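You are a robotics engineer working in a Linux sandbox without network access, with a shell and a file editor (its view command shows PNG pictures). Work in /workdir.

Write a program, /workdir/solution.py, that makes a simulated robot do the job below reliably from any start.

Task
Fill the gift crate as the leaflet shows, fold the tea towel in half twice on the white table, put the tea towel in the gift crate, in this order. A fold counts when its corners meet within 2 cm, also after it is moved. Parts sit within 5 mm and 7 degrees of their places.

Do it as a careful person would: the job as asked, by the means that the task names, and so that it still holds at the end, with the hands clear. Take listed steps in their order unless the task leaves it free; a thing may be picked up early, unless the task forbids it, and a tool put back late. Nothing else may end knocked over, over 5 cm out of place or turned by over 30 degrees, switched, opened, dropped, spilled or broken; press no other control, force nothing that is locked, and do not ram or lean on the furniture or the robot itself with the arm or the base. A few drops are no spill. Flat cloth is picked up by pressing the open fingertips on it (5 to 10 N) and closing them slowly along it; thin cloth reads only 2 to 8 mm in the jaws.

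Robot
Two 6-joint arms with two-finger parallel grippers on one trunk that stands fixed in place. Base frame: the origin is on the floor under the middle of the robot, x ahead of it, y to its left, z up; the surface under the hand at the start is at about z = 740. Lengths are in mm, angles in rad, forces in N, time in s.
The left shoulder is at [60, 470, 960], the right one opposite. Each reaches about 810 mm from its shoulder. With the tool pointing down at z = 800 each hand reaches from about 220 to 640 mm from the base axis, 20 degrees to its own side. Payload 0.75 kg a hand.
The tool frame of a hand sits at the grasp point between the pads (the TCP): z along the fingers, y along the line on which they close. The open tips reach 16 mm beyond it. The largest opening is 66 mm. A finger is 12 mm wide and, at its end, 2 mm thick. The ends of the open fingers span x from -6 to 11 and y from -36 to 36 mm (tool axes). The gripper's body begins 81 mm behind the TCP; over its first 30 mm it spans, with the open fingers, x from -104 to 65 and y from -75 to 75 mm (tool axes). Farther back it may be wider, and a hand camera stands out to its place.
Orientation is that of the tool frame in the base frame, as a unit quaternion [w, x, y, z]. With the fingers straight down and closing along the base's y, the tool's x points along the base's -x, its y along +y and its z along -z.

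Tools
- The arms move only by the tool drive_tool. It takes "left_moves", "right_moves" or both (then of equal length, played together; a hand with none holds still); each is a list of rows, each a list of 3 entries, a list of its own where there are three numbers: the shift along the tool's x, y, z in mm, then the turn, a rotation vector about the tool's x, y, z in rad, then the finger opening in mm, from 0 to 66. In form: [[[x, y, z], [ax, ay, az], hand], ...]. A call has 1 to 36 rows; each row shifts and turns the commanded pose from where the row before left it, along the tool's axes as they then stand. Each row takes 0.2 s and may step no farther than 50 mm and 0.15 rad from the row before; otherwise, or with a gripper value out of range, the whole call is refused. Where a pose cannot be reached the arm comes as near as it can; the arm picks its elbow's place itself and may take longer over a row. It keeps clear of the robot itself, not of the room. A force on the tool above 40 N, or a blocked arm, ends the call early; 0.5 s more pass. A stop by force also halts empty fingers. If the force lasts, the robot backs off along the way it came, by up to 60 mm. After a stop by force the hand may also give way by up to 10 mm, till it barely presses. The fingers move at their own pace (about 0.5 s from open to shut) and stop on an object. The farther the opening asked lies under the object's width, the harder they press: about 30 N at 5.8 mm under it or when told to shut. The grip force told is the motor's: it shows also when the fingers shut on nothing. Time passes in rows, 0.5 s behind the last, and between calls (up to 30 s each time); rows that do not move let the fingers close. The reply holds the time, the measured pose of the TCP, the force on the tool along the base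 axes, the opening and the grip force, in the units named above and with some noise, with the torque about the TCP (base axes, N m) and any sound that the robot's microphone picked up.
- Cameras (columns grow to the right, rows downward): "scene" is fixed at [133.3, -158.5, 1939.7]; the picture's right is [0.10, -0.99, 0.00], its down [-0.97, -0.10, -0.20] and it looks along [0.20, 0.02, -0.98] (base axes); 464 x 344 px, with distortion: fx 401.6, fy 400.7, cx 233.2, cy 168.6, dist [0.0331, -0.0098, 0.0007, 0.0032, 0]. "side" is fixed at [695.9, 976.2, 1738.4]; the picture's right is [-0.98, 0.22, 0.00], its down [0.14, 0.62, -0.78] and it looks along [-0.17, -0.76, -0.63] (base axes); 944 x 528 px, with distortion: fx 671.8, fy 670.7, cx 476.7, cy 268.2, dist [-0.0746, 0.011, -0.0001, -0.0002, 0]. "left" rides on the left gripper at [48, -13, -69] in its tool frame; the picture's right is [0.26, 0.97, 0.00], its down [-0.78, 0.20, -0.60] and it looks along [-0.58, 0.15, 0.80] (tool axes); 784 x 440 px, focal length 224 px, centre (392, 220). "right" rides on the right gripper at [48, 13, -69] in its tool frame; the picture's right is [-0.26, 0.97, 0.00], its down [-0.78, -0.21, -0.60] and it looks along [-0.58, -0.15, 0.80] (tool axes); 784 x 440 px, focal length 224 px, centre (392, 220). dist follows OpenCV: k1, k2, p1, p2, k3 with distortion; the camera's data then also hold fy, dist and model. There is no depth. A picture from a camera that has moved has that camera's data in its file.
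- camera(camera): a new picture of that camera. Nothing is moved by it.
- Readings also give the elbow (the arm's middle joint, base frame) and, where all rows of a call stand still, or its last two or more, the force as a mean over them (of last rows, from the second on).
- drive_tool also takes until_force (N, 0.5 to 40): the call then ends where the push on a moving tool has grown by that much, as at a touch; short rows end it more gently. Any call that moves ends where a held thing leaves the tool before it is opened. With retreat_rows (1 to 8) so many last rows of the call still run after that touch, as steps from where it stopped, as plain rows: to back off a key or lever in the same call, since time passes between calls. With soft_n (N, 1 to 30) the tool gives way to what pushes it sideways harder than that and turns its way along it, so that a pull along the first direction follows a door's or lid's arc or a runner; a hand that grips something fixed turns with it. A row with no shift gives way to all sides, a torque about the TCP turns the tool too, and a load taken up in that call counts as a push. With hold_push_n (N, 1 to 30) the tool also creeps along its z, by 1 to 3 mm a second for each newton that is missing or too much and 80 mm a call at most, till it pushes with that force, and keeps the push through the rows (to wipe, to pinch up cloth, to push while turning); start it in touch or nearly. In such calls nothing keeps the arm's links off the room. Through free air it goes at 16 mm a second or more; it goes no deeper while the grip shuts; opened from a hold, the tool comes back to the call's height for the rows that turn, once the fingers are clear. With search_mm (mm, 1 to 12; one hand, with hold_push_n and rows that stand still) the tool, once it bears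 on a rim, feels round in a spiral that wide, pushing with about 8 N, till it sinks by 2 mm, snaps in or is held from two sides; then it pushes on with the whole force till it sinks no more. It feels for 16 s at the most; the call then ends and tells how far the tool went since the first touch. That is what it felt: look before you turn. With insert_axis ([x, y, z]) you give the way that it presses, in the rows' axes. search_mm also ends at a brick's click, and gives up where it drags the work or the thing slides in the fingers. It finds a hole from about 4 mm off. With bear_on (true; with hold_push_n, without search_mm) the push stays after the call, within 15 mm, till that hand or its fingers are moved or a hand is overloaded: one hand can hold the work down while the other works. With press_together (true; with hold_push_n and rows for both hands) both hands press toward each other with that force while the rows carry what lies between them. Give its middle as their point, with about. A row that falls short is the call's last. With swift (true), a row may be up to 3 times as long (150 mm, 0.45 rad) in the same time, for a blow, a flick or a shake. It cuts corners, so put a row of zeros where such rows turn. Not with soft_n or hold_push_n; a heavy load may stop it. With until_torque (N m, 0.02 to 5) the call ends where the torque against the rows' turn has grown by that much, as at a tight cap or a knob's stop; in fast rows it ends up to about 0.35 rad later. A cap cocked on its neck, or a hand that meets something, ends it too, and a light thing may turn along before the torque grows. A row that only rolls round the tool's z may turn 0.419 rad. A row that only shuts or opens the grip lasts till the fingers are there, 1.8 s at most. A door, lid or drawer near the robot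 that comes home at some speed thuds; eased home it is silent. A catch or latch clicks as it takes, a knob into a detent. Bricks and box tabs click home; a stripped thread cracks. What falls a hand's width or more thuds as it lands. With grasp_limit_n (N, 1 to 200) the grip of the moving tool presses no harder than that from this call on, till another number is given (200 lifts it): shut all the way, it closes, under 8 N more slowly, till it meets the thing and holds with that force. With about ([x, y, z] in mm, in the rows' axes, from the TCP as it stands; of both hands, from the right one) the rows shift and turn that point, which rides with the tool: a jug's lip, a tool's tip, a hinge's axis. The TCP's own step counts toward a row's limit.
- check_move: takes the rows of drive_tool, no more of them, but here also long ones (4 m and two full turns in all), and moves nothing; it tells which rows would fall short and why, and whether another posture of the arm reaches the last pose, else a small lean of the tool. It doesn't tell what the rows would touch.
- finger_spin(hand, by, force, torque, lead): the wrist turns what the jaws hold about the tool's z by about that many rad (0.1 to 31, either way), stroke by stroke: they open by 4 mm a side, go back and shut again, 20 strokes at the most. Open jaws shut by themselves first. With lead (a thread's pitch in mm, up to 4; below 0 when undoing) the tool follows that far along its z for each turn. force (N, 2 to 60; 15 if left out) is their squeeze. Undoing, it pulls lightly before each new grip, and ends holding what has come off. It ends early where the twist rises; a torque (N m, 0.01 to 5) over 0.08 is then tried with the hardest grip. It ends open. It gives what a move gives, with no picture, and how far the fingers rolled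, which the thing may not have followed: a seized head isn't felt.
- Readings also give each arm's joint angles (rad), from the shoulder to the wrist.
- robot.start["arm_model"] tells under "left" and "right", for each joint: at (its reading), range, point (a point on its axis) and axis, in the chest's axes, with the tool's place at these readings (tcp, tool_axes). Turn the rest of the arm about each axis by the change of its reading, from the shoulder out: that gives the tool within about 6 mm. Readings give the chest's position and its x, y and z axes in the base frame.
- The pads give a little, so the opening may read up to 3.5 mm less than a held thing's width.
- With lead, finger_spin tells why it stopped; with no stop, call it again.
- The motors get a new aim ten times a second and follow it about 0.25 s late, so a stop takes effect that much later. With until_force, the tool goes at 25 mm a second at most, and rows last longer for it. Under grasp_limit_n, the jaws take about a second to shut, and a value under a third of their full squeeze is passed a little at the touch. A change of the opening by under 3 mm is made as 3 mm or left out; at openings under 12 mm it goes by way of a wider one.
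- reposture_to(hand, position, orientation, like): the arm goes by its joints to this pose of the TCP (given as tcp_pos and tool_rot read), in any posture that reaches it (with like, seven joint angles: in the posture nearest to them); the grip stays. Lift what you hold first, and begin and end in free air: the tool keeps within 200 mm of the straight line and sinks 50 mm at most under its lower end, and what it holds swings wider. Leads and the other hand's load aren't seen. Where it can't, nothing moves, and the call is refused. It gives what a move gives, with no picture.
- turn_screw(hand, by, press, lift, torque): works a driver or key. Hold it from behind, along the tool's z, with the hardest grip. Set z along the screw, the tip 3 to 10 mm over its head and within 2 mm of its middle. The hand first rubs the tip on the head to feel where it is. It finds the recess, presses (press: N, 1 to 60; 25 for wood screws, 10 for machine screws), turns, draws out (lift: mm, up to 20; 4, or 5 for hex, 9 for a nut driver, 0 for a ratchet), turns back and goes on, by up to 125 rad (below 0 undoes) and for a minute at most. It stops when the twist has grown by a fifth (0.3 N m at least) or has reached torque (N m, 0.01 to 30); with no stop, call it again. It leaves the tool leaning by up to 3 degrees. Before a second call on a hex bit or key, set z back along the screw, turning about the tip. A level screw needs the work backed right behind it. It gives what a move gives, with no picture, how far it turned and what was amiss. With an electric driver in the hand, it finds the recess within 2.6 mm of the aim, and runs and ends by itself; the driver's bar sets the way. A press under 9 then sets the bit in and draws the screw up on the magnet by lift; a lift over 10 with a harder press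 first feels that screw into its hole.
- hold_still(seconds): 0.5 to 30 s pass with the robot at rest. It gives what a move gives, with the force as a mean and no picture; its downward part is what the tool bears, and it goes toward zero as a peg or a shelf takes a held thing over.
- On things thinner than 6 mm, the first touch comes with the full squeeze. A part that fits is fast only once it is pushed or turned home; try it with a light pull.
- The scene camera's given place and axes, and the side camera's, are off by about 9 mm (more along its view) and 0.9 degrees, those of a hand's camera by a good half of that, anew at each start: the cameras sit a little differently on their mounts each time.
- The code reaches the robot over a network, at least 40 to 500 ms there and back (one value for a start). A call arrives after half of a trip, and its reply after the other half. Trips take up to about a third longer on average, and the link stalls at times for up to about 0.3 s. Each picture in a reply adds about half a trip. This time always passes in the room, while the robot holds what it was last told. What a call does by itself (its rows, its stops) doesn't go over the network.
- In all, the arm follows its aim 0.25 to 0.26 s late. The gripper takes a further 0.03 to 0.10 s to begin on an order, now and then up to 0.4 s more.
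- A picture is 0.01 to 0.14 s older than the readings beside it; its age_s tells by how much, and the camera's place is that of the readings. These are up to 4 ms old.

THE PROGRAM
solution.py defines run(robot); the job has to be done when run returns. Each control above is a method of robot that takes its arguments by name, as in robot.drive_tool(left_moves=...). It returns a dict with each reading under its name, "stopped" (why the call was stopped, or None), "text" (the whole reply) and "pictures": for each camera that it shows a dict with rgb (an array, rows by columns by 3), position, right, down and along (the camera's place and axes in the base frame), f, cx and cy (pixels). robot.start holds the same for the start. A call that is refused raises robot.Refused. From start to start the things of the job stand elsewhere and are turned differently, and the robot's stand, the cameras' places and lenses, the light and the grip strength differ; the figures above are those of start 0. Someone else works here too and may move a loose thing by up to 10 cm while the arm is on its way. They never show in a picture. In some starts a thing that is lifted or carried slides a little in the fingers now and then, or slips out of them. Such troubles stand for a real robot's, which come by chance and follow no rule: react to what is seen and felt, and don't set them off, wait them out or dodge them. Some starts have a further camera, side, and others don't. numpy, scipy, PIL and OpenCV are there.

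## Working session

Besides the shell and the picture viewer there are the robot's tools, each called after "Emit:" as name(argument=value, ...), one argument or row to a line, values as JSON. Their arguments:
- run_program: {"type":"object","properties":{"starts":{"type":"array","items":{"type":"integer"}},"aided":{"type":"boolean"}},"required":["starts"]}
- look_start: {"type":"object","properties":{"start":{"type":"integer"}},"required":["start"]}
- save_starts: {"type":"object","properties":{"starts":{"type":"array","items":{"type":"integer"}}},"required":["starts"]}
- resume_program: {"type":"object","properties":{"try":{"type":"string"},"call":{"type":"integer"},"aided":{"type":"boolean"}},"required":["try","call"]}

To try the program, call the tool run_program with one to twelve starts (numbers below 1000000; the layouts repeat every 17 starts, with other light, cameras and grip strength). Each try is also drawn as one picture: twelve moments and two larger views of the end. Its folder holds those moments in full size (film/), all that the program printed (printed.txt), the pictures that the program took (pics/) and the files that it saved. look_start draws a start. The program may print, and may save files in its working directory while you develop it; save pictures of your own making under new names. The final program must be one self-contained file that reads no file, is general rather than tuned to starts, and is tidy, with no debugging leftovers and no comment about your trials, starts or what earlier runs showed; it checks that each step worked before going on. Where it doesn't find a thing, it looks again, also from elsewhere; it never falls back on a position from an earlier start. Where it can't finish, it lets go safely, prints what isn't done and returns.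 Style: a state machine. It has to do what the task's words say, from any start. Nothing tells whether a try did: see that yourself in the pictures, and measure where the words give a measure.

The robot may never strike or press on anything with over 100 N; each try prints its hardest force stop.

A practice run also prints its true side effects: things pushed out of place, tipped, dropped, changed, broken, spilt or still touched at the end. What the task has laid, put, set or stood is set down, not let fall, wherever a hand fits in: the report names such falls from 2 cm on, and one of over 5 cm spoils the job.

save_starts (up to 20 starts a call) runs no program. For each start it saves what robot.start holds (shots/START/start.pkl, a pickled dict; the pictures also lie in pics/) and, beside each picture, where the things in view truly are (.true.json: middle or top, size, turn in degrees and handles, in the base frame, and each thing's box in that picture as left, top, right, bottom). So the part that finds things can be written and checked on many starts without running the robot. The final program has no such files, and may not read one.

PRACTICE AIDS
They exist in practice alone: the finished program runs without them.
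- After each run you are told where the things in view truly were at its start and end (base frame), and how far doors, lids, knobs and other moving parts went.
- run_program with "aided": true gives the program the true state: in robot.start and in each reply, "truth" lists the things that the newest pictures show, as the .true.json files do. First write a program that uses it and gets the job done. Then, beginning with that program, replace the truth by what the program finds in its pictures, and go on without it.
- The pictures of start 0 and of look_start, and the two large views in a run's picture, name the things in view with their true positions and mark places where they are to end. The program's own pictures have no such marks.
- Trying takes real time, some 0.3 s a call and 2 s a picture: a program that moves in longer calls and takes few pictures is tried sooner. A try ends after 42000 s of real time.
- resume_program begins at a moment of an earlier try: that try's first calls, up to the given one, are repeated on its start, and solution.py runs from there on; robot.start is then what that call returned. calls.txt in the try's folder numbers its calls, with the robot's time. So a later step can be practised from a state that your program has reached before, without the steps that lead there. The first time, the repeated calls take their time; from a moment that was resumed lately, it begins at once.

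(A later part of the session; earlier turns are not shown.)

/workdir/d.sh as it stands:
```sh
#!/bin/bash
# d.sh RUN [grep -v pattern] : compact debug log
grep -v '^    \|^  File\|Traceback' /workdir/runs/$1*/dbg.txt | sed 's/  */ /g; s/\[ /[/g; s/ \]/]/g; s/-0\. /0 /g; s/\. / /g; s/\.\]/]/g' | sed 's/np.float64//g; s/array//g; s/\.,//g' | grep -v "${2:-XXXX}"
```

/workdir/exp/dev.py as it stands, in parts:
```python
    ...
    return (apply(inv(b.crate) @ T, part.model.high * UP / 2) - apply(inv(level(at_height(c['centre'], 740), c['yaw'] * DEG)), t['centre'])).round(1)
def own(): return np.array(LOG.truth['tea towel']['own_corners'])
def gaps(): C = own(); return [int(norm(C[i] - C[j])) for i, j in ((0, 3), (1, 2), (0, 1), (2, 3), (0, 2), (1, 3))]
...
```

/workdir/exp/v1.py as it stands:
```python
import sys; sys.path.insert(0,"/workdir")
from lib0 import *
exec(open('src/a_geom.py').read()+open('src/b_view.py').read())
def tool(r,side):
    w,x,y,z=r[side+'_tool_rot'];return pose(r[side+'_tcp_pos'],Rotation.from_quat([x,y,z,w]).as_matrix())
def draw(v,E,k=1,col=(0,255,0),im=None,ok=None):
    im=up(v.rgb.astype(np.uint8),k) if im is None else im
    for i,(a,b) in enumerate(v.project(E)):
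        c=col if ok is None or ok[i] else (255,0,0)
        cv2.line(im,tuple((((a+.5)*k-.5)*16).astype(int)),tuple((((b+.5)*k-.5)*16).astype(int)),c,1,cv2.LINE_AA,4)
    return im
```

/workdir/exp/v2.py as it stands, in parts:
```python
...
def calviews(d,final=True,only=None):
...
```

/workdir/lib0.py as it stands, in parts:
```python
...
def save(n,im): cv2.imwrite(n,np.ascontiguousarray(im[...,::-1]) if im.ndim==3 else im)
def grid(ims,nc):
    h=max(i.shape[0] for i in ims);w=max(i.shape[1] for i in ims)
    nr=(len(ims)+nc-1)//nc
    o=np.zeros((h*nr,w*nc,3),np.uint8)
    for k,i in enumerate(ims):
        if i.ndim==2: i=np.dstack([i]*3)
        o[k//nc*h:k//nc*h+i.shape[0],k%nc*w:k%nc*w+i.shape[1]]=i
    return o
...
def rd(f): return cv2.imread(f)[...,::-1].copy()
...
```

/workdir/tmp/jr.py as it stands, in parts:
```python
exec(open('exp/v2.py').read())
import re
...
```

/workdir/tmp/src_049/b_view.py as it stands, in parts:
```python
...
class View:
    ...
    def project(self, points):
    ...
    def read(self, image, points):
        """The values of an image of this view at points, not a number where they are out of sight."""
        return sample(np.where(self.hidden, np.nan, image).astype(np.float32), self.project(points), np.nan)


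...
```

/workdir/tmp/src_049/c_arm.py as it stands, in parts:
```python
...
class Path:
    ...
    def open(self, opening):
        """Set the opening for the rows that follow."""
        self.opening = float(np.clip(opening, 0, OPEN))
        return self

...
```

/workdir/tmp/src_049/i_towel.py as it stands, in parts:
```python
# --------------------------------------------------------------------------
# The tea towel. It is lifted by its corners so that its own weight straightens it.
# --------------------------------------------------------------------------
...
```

View /workdir/tmp/a.png

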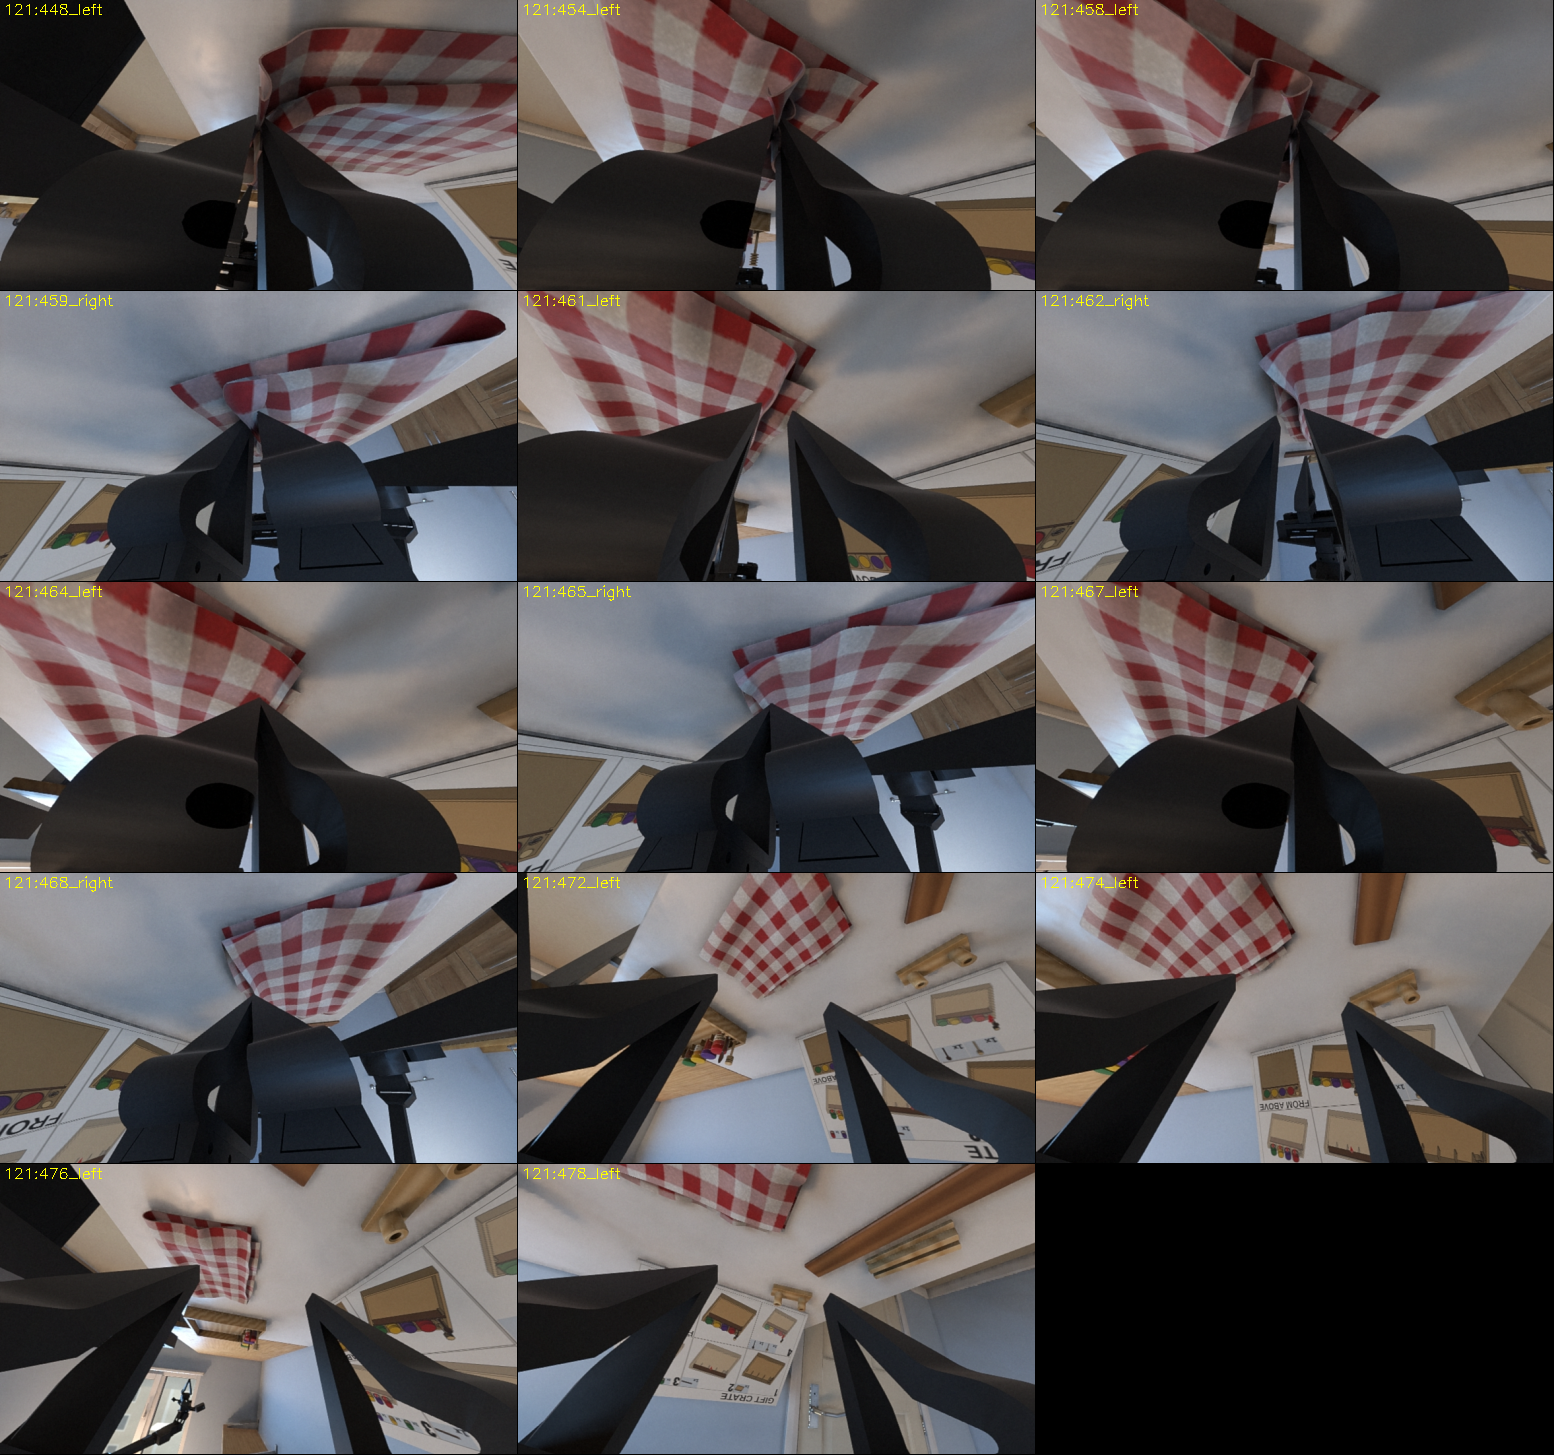

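```bash
cd /workdir; cat > tmp/crop.py <<'E'
"crop.py ncols half zoom RUN n n RUN n ... : crops round the mean of the towel's own corners (or the fingertips with t prefix), turned upright"
exec(open('exp/v2.py').read())
nc,half,k=int(sys.argv[1]),int(sys.argv[2]),float(sys.argv[3]);ims=[];todo=[]
for a in sys.argv[4:]:
    if 'start' in a: todo.append((a,[]))
    else: todo[-1][1].append(a)
for run,ns in todo:
    V=calviews(run,only=[int(n.split(':')[0]) for n in ns])
    for a in ns:
        n=int(a.split(':')[0]);v=V[n];C=np.array(v.truth['tea towel']['own_corners'])+(3,-2,0)
        c=C[[int(i) for i in a.split(':')[1]]].mean(0) if ':' in a else C.mean(0)
        u=v.project(c[None])[0].astype(int);im=rd(glob.glob('runs/%s/im/%03d_*.png'%(run,n))[0])
        im=np.pad(im,((300,300),(300,300),(0,0)))[u[1]+300-half:u[1]+300+half,u[0]+300-half:u[0]+300+half]
        im=cv2.resize(np.clip(im*min(2,215/np.percentile(im,92)),0,255).astype(np.uint8),None,fx=k,fy=k,interpolation=cv2.INTER_CUBIC)
        for i,p in enumerate((v.project(C)-u+half+.5)*k): cv2.circle(im,tuple(p.astype(int)),2,[(255,255,0),(0,0,255),(0,255,255),(0,255,0)][i],-1)
        im=im[::-1,::-1].copy();cv2.putText(im,run.split('start')[1]+':'+str(n),(3,15),0,.5,(255,255,0),1);ims.append(im)
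save('tmp/a.png',grid(ims,nc))
E
cat exp/v2.py | head -30; python3 tmp/crop.py 5 60 2.6 049_start131 506 516 519 526 533  049_start134 411 421 424 430 437 049_start129 440 450 453 459 466 049_start122 692 702 705 711 718 049_start127 464 474 477 480 483
```

```text
import sys; sys.path.insert(0,"/workdir")
from lib0 import *
for _f in sorted(glob.glob('src/*.py')): exec(compile(open(_f).read(),_f,'exec'))
exec('def tool'+open('exp/v1.py').read().split('def tool')[1])
def g6(g): return np.r_[g[:3], g[3:] / DEG].round(1)
def calviews(d,final=True,only=None):
    "dict n -> calibrated View (with .cam .tool .truth .read)"
    C=pickle.load(open(f'runs/{d}/views.pkl','rb'));out={};th={}
    for n,name,kw,r,t in runlog(d):
        if 'left_tcp_pos' in r:last=r
        for t in r.get('truth') or []: th[t['name']+('_top' if 'top' in t else '')]=t
        if n in C and (only is None or n in only):
            (c,p),=r['pictures'].items();p=dict(p,rgb=rd(f'runs/{d}/'+p['rgb']));v=View(p,C[n][0 if final else 1]);v.picture=p
            v.hidden=np.unpackbits(C[n][2])[:v.hidden.size].reshape(v.hidden.shape)*255;v.cam=c;v.arm=None if c=='scene' else c;v.tool=C[n][3];v.truth=dict(th);v.rd=last;v.n=n;out[n]=v
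    return out
def tpose(t,z=740): return pose(at_height(t['centre'],z),rot(t['yaw']*DEG*UP))
def bright(im): return np.clip(im*min(2.5,200/np.percentile(im,90)),0,255).astype(np.uint8)
def rect(v,o,u,w,ur,wr,k,g=10,gamma=1):
    a,b=np.meshgrid(np.arange(ur[0],ur[1],1/k),np.arange(wr[1],wr[0],-1/k))
    px=v.project(o+a[...,None]*u+b[...,None]*w).astype(np.float32)
    im=bright(255*(np.maximum(cv2.remap(v.rgb,px,None,cv2.INTER_CUBIC),0)/255)**gamma)
    for x in range(int(np.ceil(ur[0]/g))*g,ur[1],g): im[::6,int((x-ur[0])*k)]=(0,255,0) if x else (0,0,255); cv2.putText(im,str(x),(int((x-ur[0])*k),10),0,.33,(255,0,255))
    for y in range(int(np.ceil(wr[0]/g+.01))*g,wr[1],g): im[int((wr[1]-y)*k),::6]=(0,255,0); cv2.putText(im,str(y),(0,int((wr[1]-y)*k)),0,.33,(255,0,255))
    return im
```

```bash
cd /workdir; ls -la tmp/a.png tmp/crop.py
```

```text
-rw-r--r-- 1 agent agent 2952490 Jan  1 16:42 tmp/a.png
-rw-r--r-- 1 agent agent    1263 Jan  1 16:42 tmp/crop.py
```

View /workdir/tmp/a.png

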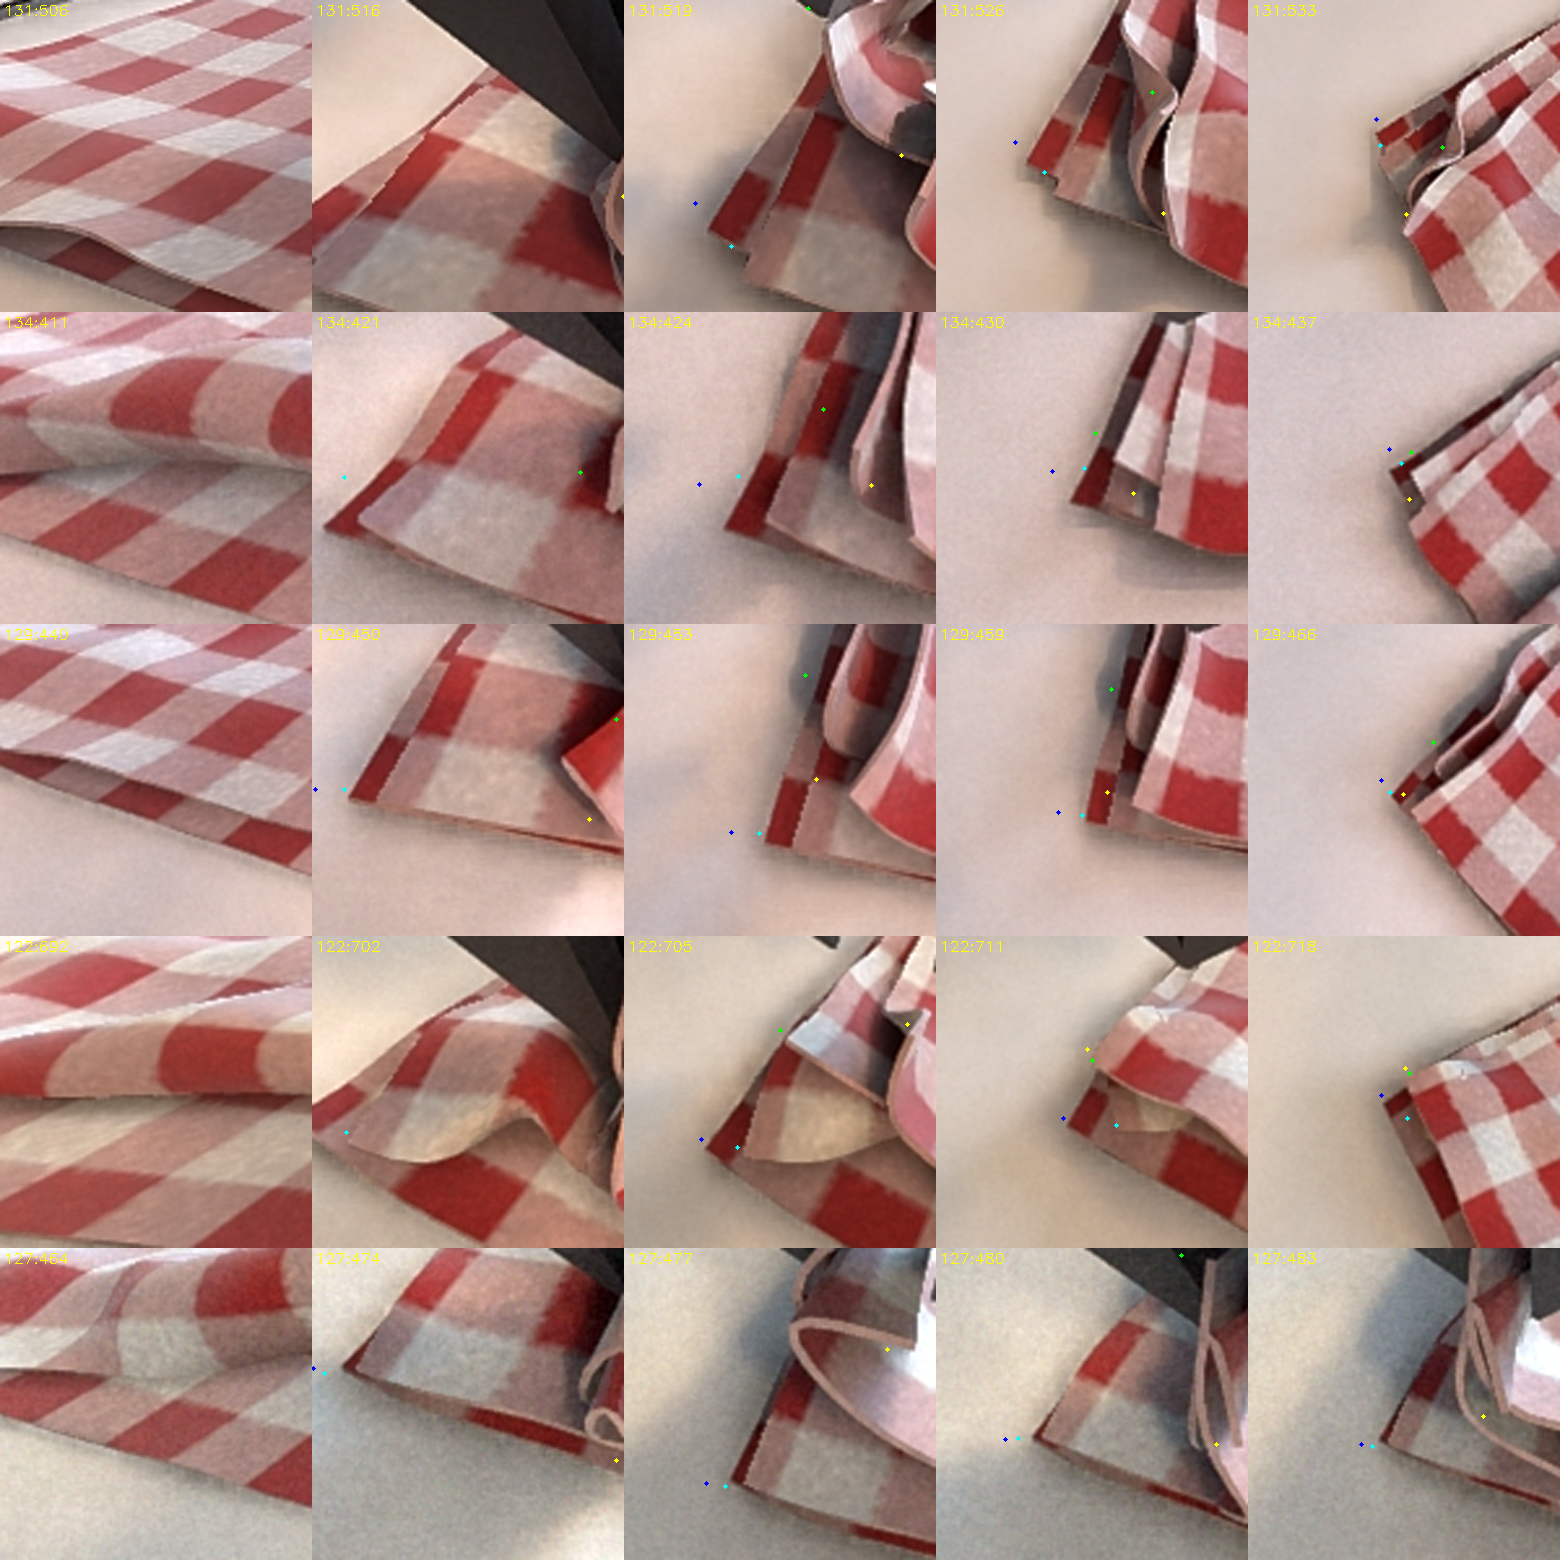

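```bash
cd /workdir; cat > tmp/tv.py <<'E'
"tv.py ncols zoom RUN n n RUN n.. : upright crops round the fingertips"
import sys;sys.path.insert(0,'/workdir')
from lib0 import *
ims=[];k=float(sys.argv[2])
for a in sys.argv[3:]:
    if 'start' in a: run=a;continue
    f=glob.glob('runs/%s/im/%03d_*.png'%(run,int(a)))[0]
    im=rd(f)[60:240,300:500];im=np.clip(im*min(2.5,205/np.percentile(im,92)),0,255).astype(np.uint8)[::-1,::-1]
    im=cv2.resize(im,None,fx=k,fy=k,interpolation=cv2.INTER_CUBIC);cv2.putText(im,run.split('start')[1]+':'+a,(3,15),0,.5,(255,255,0),1);ims.append(im)
save('tmp/a.png',grid(ims,int(sys.argv[1])))
E
python3 tmp/tv.py 6 1.3 049_start121 448 454 458 049_start122 692 698 702 049_start124 508 514 518 049_start129 440 446 450 049_start131 506 512 516 049_start134 411 417 421 049_start103 412 418 422 049_start127 464 470 474 049_start109 487 493 497 049_start125 722 728 732; for s in 121 122 124 129 131 134 103 127 109; do ./d.sh 049_start$s | sed -n '/== TURN_TOWEL/,/== SECOND/p' | grep 'aim\|pressed' | cut -c1-200; done
```

```text
[440 695s] aim ('left', ([336 94 744]), -98, 28) ('right', ([344 -51 744]), 93, 21)
[445 707s] pressed (8.1, 5.9, ([-5 -2 -2]), 9) (8.6, 17.8, ([-9 8 -0]), 11) [320 112 746] [582 143 741] [576 138 743] [336 103 766]
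[684 908s] aim ('left', ([335 70 744]), -98, 28) ('right', ([343 -76 744]), 93, 21)
[689 919s] pressed (7.3, 5.5, ([-6 -2 -1]), 10) (7.0, 20.1, ([-7 4 -1]), 8) [322 87 751] [581 113 746] [569 112 746] [330 82 769]
[500 674s] aim ('left', ([314 69 744]), -83, 14) ('right', ([331 -76 745]), 108, 34)
[505 684s] pressed (6.8, 2.5, ([-5 -5 -1]), 11) (3.4, 22.9, ([-5 2 -1]), 9) [306 84 766] [545 107 754] [556 120 743] [292 80 754]
[433 679s] aim ('left', ([311 67 744]), -83, 14) ('right', ([327 -77 745]), 108, 34)
[438 691s] pressed (8.8, 7.9, ([-5 -7 -1]), 12) (7.8, 4.2, ([-6 4 -1]), 9) [299 90 747] [560 115 741] [556 113 743] [301 75 746]
[499 643s] aim ('left', ([315 66 744]), -85, 14) ('right', ([329 -83 745]), 107, 34)
[504 653s] pressed (4.3, 15.2, ([-6 -6 -0]), 10) (6.2, 6.1, ([-4 3 -1]), 7) [304 75 752] [565 107 742] [558 109 743] [303 57 773]
[403 581s] aim ('left', ([314 65 744]), -85, 14) ('right', ([326 -82 745]), 106, 34)
[408 592s] pressed (8.0, 11.6, ([-9 -6 -1]), 13) (7.2, 7.1, ([-5 2 -1]), 9) [289 70 751] [563 113 741] [555 111 747] [295 75 753]
[404 537s] aim ('left', ([334 66 744]), -84, 14) ('right', ([350 -83 745]), 96, 34)
[409 546s] pressed (7.4, 30.0, ([-7 -7 0]), 11) (7.2, 7.5, ([-5 5 -1]), 8) [324 74 753] [587 106 743] [581 101 744] [324 63 758]
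[457 666s] aim ('left', ([312 52 744]), -85, 14) ('right', ([324 -93 745]), 106, 34)
[462 677s] pressed (9.9, 21.1, ([-6 -7 -1]), 12) (6.6, 6.8, ([-5 3 -1]), 6) [288 71 749] [550 107 741] [543 108 743] [296 69 759]
[480 619s] aim ('left', ([331 21 744]), -86, 21) ('right', ([341 -129 744]), 105, 28)
[485 629s] pressed (6.5, 22.6, ([-8 -7 -1]), 10) (7.3, 4.9, ([-6 2 -1]), 9) [330 28 757] [582 64 742] [576 65 744] [324 21 752]
[716 957s] aim ('left', ([331 13 744]), -81, 14) ('right', ([354 -132 745]), 99, 34)
[721 967s] pressed (7.3, 8.0, ([-8 -5 -1]), 13) (3.8, 32.9, ([-2 3 -0]), 10) [577 75 741] [310 22 741] [320 16 767] [570 42 747]
```

View /workdir/tmp/a.png

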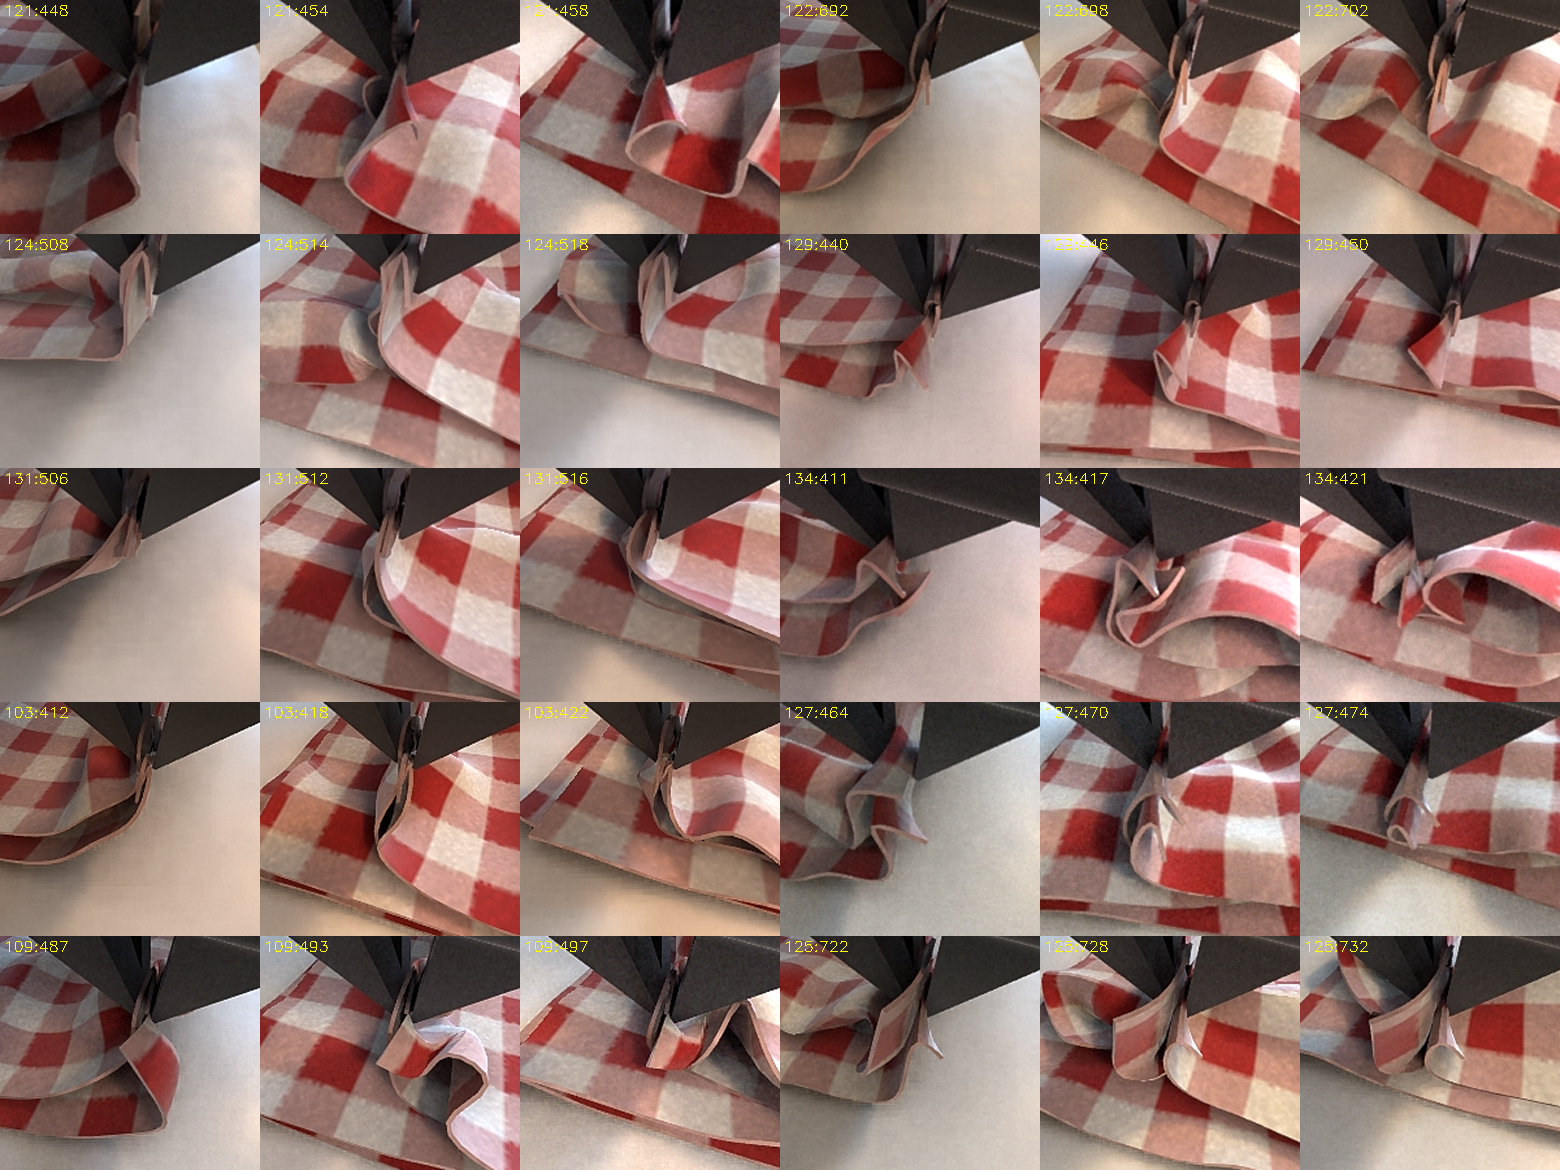

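```bash
cd /workdir; grep -n "STAND\|ROOM" src/*.py | head; grep -n -A3 "^STAND\|^ROOM" src/e_models.py src/f_plan.py; cat tmp/cm.py; ls exp; python3 - <<'E'
import cv2,numpy as np
a=cv2.imread('start0/pics/000_side.png');b=cv2.imread('shots/1/pics/000_scene.png');c=cv2.imread('shots/0/pics/000_scene.png')
print(a.shape,b.shape)
top=np.zeros((528,944+464,3),np.uint8);top[:,:944]=a;top[:344,944:]=b
cv2.imwrite('tmp/a.png',top)
E
```

```text
src/f_plan.py:75:ROOM = Solid(box((100, -1100, 600), (900, 600, TABLE)), box((-200, -800, 600), (160, 800, 852)),
src/f_plan.py:77:STAND = Solid(box((-200, -800, 600), (165, 800, 865)))
src/g_bench.py:80:        return [(ROOM, pose(-5 * UP))] + self.things(without)
src/h_fill.py:8:                           "MAKE_ROOM LIFT_TOWEL TAKE_DIAGONAL TAKE_EDGE SPREAD TAKE_END FIRST_FOLD TURN_TOWEL "
src/h_fill.py:62:            return State.MAKE_ROOM
src/i_towel.py:111:        return [(ROOM, pose(-20 * UP)), (STAND, pose())] + self.bench.things()
src/j_job.py:30:            State.MAKE_ROOM: (self.make_room, State.MAKE_ROOM),
src/f_plan.py:75:ROOM = Solid(box((100, -1100, 600), (900, 600, TABLE)), box((-200, -800, 600), (160, 800, 852)),
src/f_plan.py-76-             box((815, -1100, 600), (950, 1100, 1500)), box((470, -1100, 1380), (950, 1100, 1500)))
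src/f_plan.py:77:STAND = Solid(box((-200, -800, 600), (165, 800, 865)))
src/f_plan.py-78-MEETINGS = [vec(400, 0, 880), vec(360, -50, 880), vec(360, 50, 880)]
src/f_plan.py-79-
src/f_plan.py-80-
exec(open('exp/v2.py').read())
D=pickle.load(open('runs/029_start0/cm.pkl','rb'));st=load(0)[0];L=Arm('left',st)
names=['f1','f2','f3','f4','rail','hous','cam','wrist'];H=hand(66);S=[Solid(p) for p in H.parts]
res=[];body=[]
for PL,PR,t in D:
    m=re.search(r"\(row (\d+): ([^;]*);",t)
    k=int(m[1])-1 if m else len(PL);why=m[2] if m else 'ok'
    if PR is not None:
        if 'other arm' not in why or k<2: continue
        T=PL[k];c=sorted((clearance(a,T,[(b,PR[0])],200),names[i],names[j]) for i,a in enumerate(S) for j,b in enumerate(S))
        res.append((round(c[0][0]),c[0][1]+'-'+c[0][2]))
    else: body.append((why[-10:],PL[min(k,len(PL)-1)][:3,3].round().astype(int).tolist(),round(clearance(H,PL[min(k,len(PL)-1)],[(STAND,pose())],200))))
print(len(res));print(sorted(res)[::-1][:50]);print(np.percentile([r[0] for r in res],[0,10,25,50,75,90]))
print(sorted([b for b in body if 'body' in b[0]],key=lambda b:b[1][2]*1000+b[1][1]))
aid.py
cm.py
core0.py
crate0.py
dev.py
e1.py
e2.py
e3.py
e4.py
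e5.py
e6.py
full.py
logger.py
p1.py
p2.py
p3.py
q1.py
q2.py
q3.py
q4.py
q5.py
q6.py
q7.py
res.py
res1.py
v1.py
v2.py
(528, 944, 3) (344, 464, 3)
```

View /workdir/tmp/a.png

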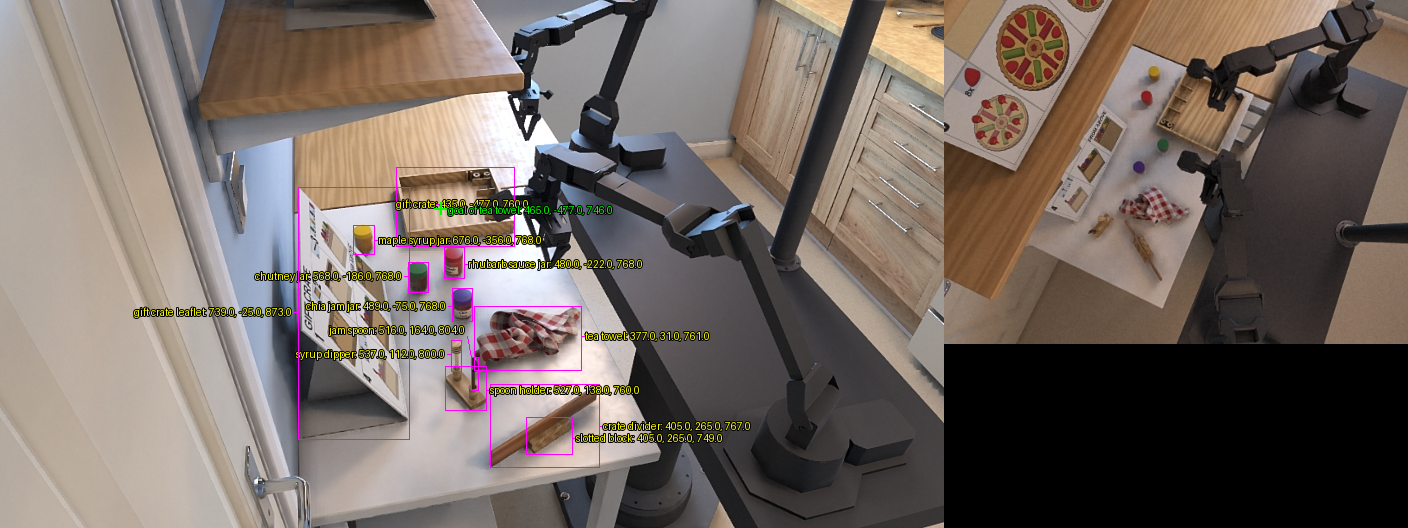

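```bash
cd /workdir; python3 tmp/tv.py 6 1.3 049_start121 417 418 422 423 425 426 049_start122 661 662 666 667 669 670 049_start129 410 411 415 416 418 419  049_start103 381 382 386 387 389 390 049_start109 457 458 462 463 465 466
```

```text
(no output)
```

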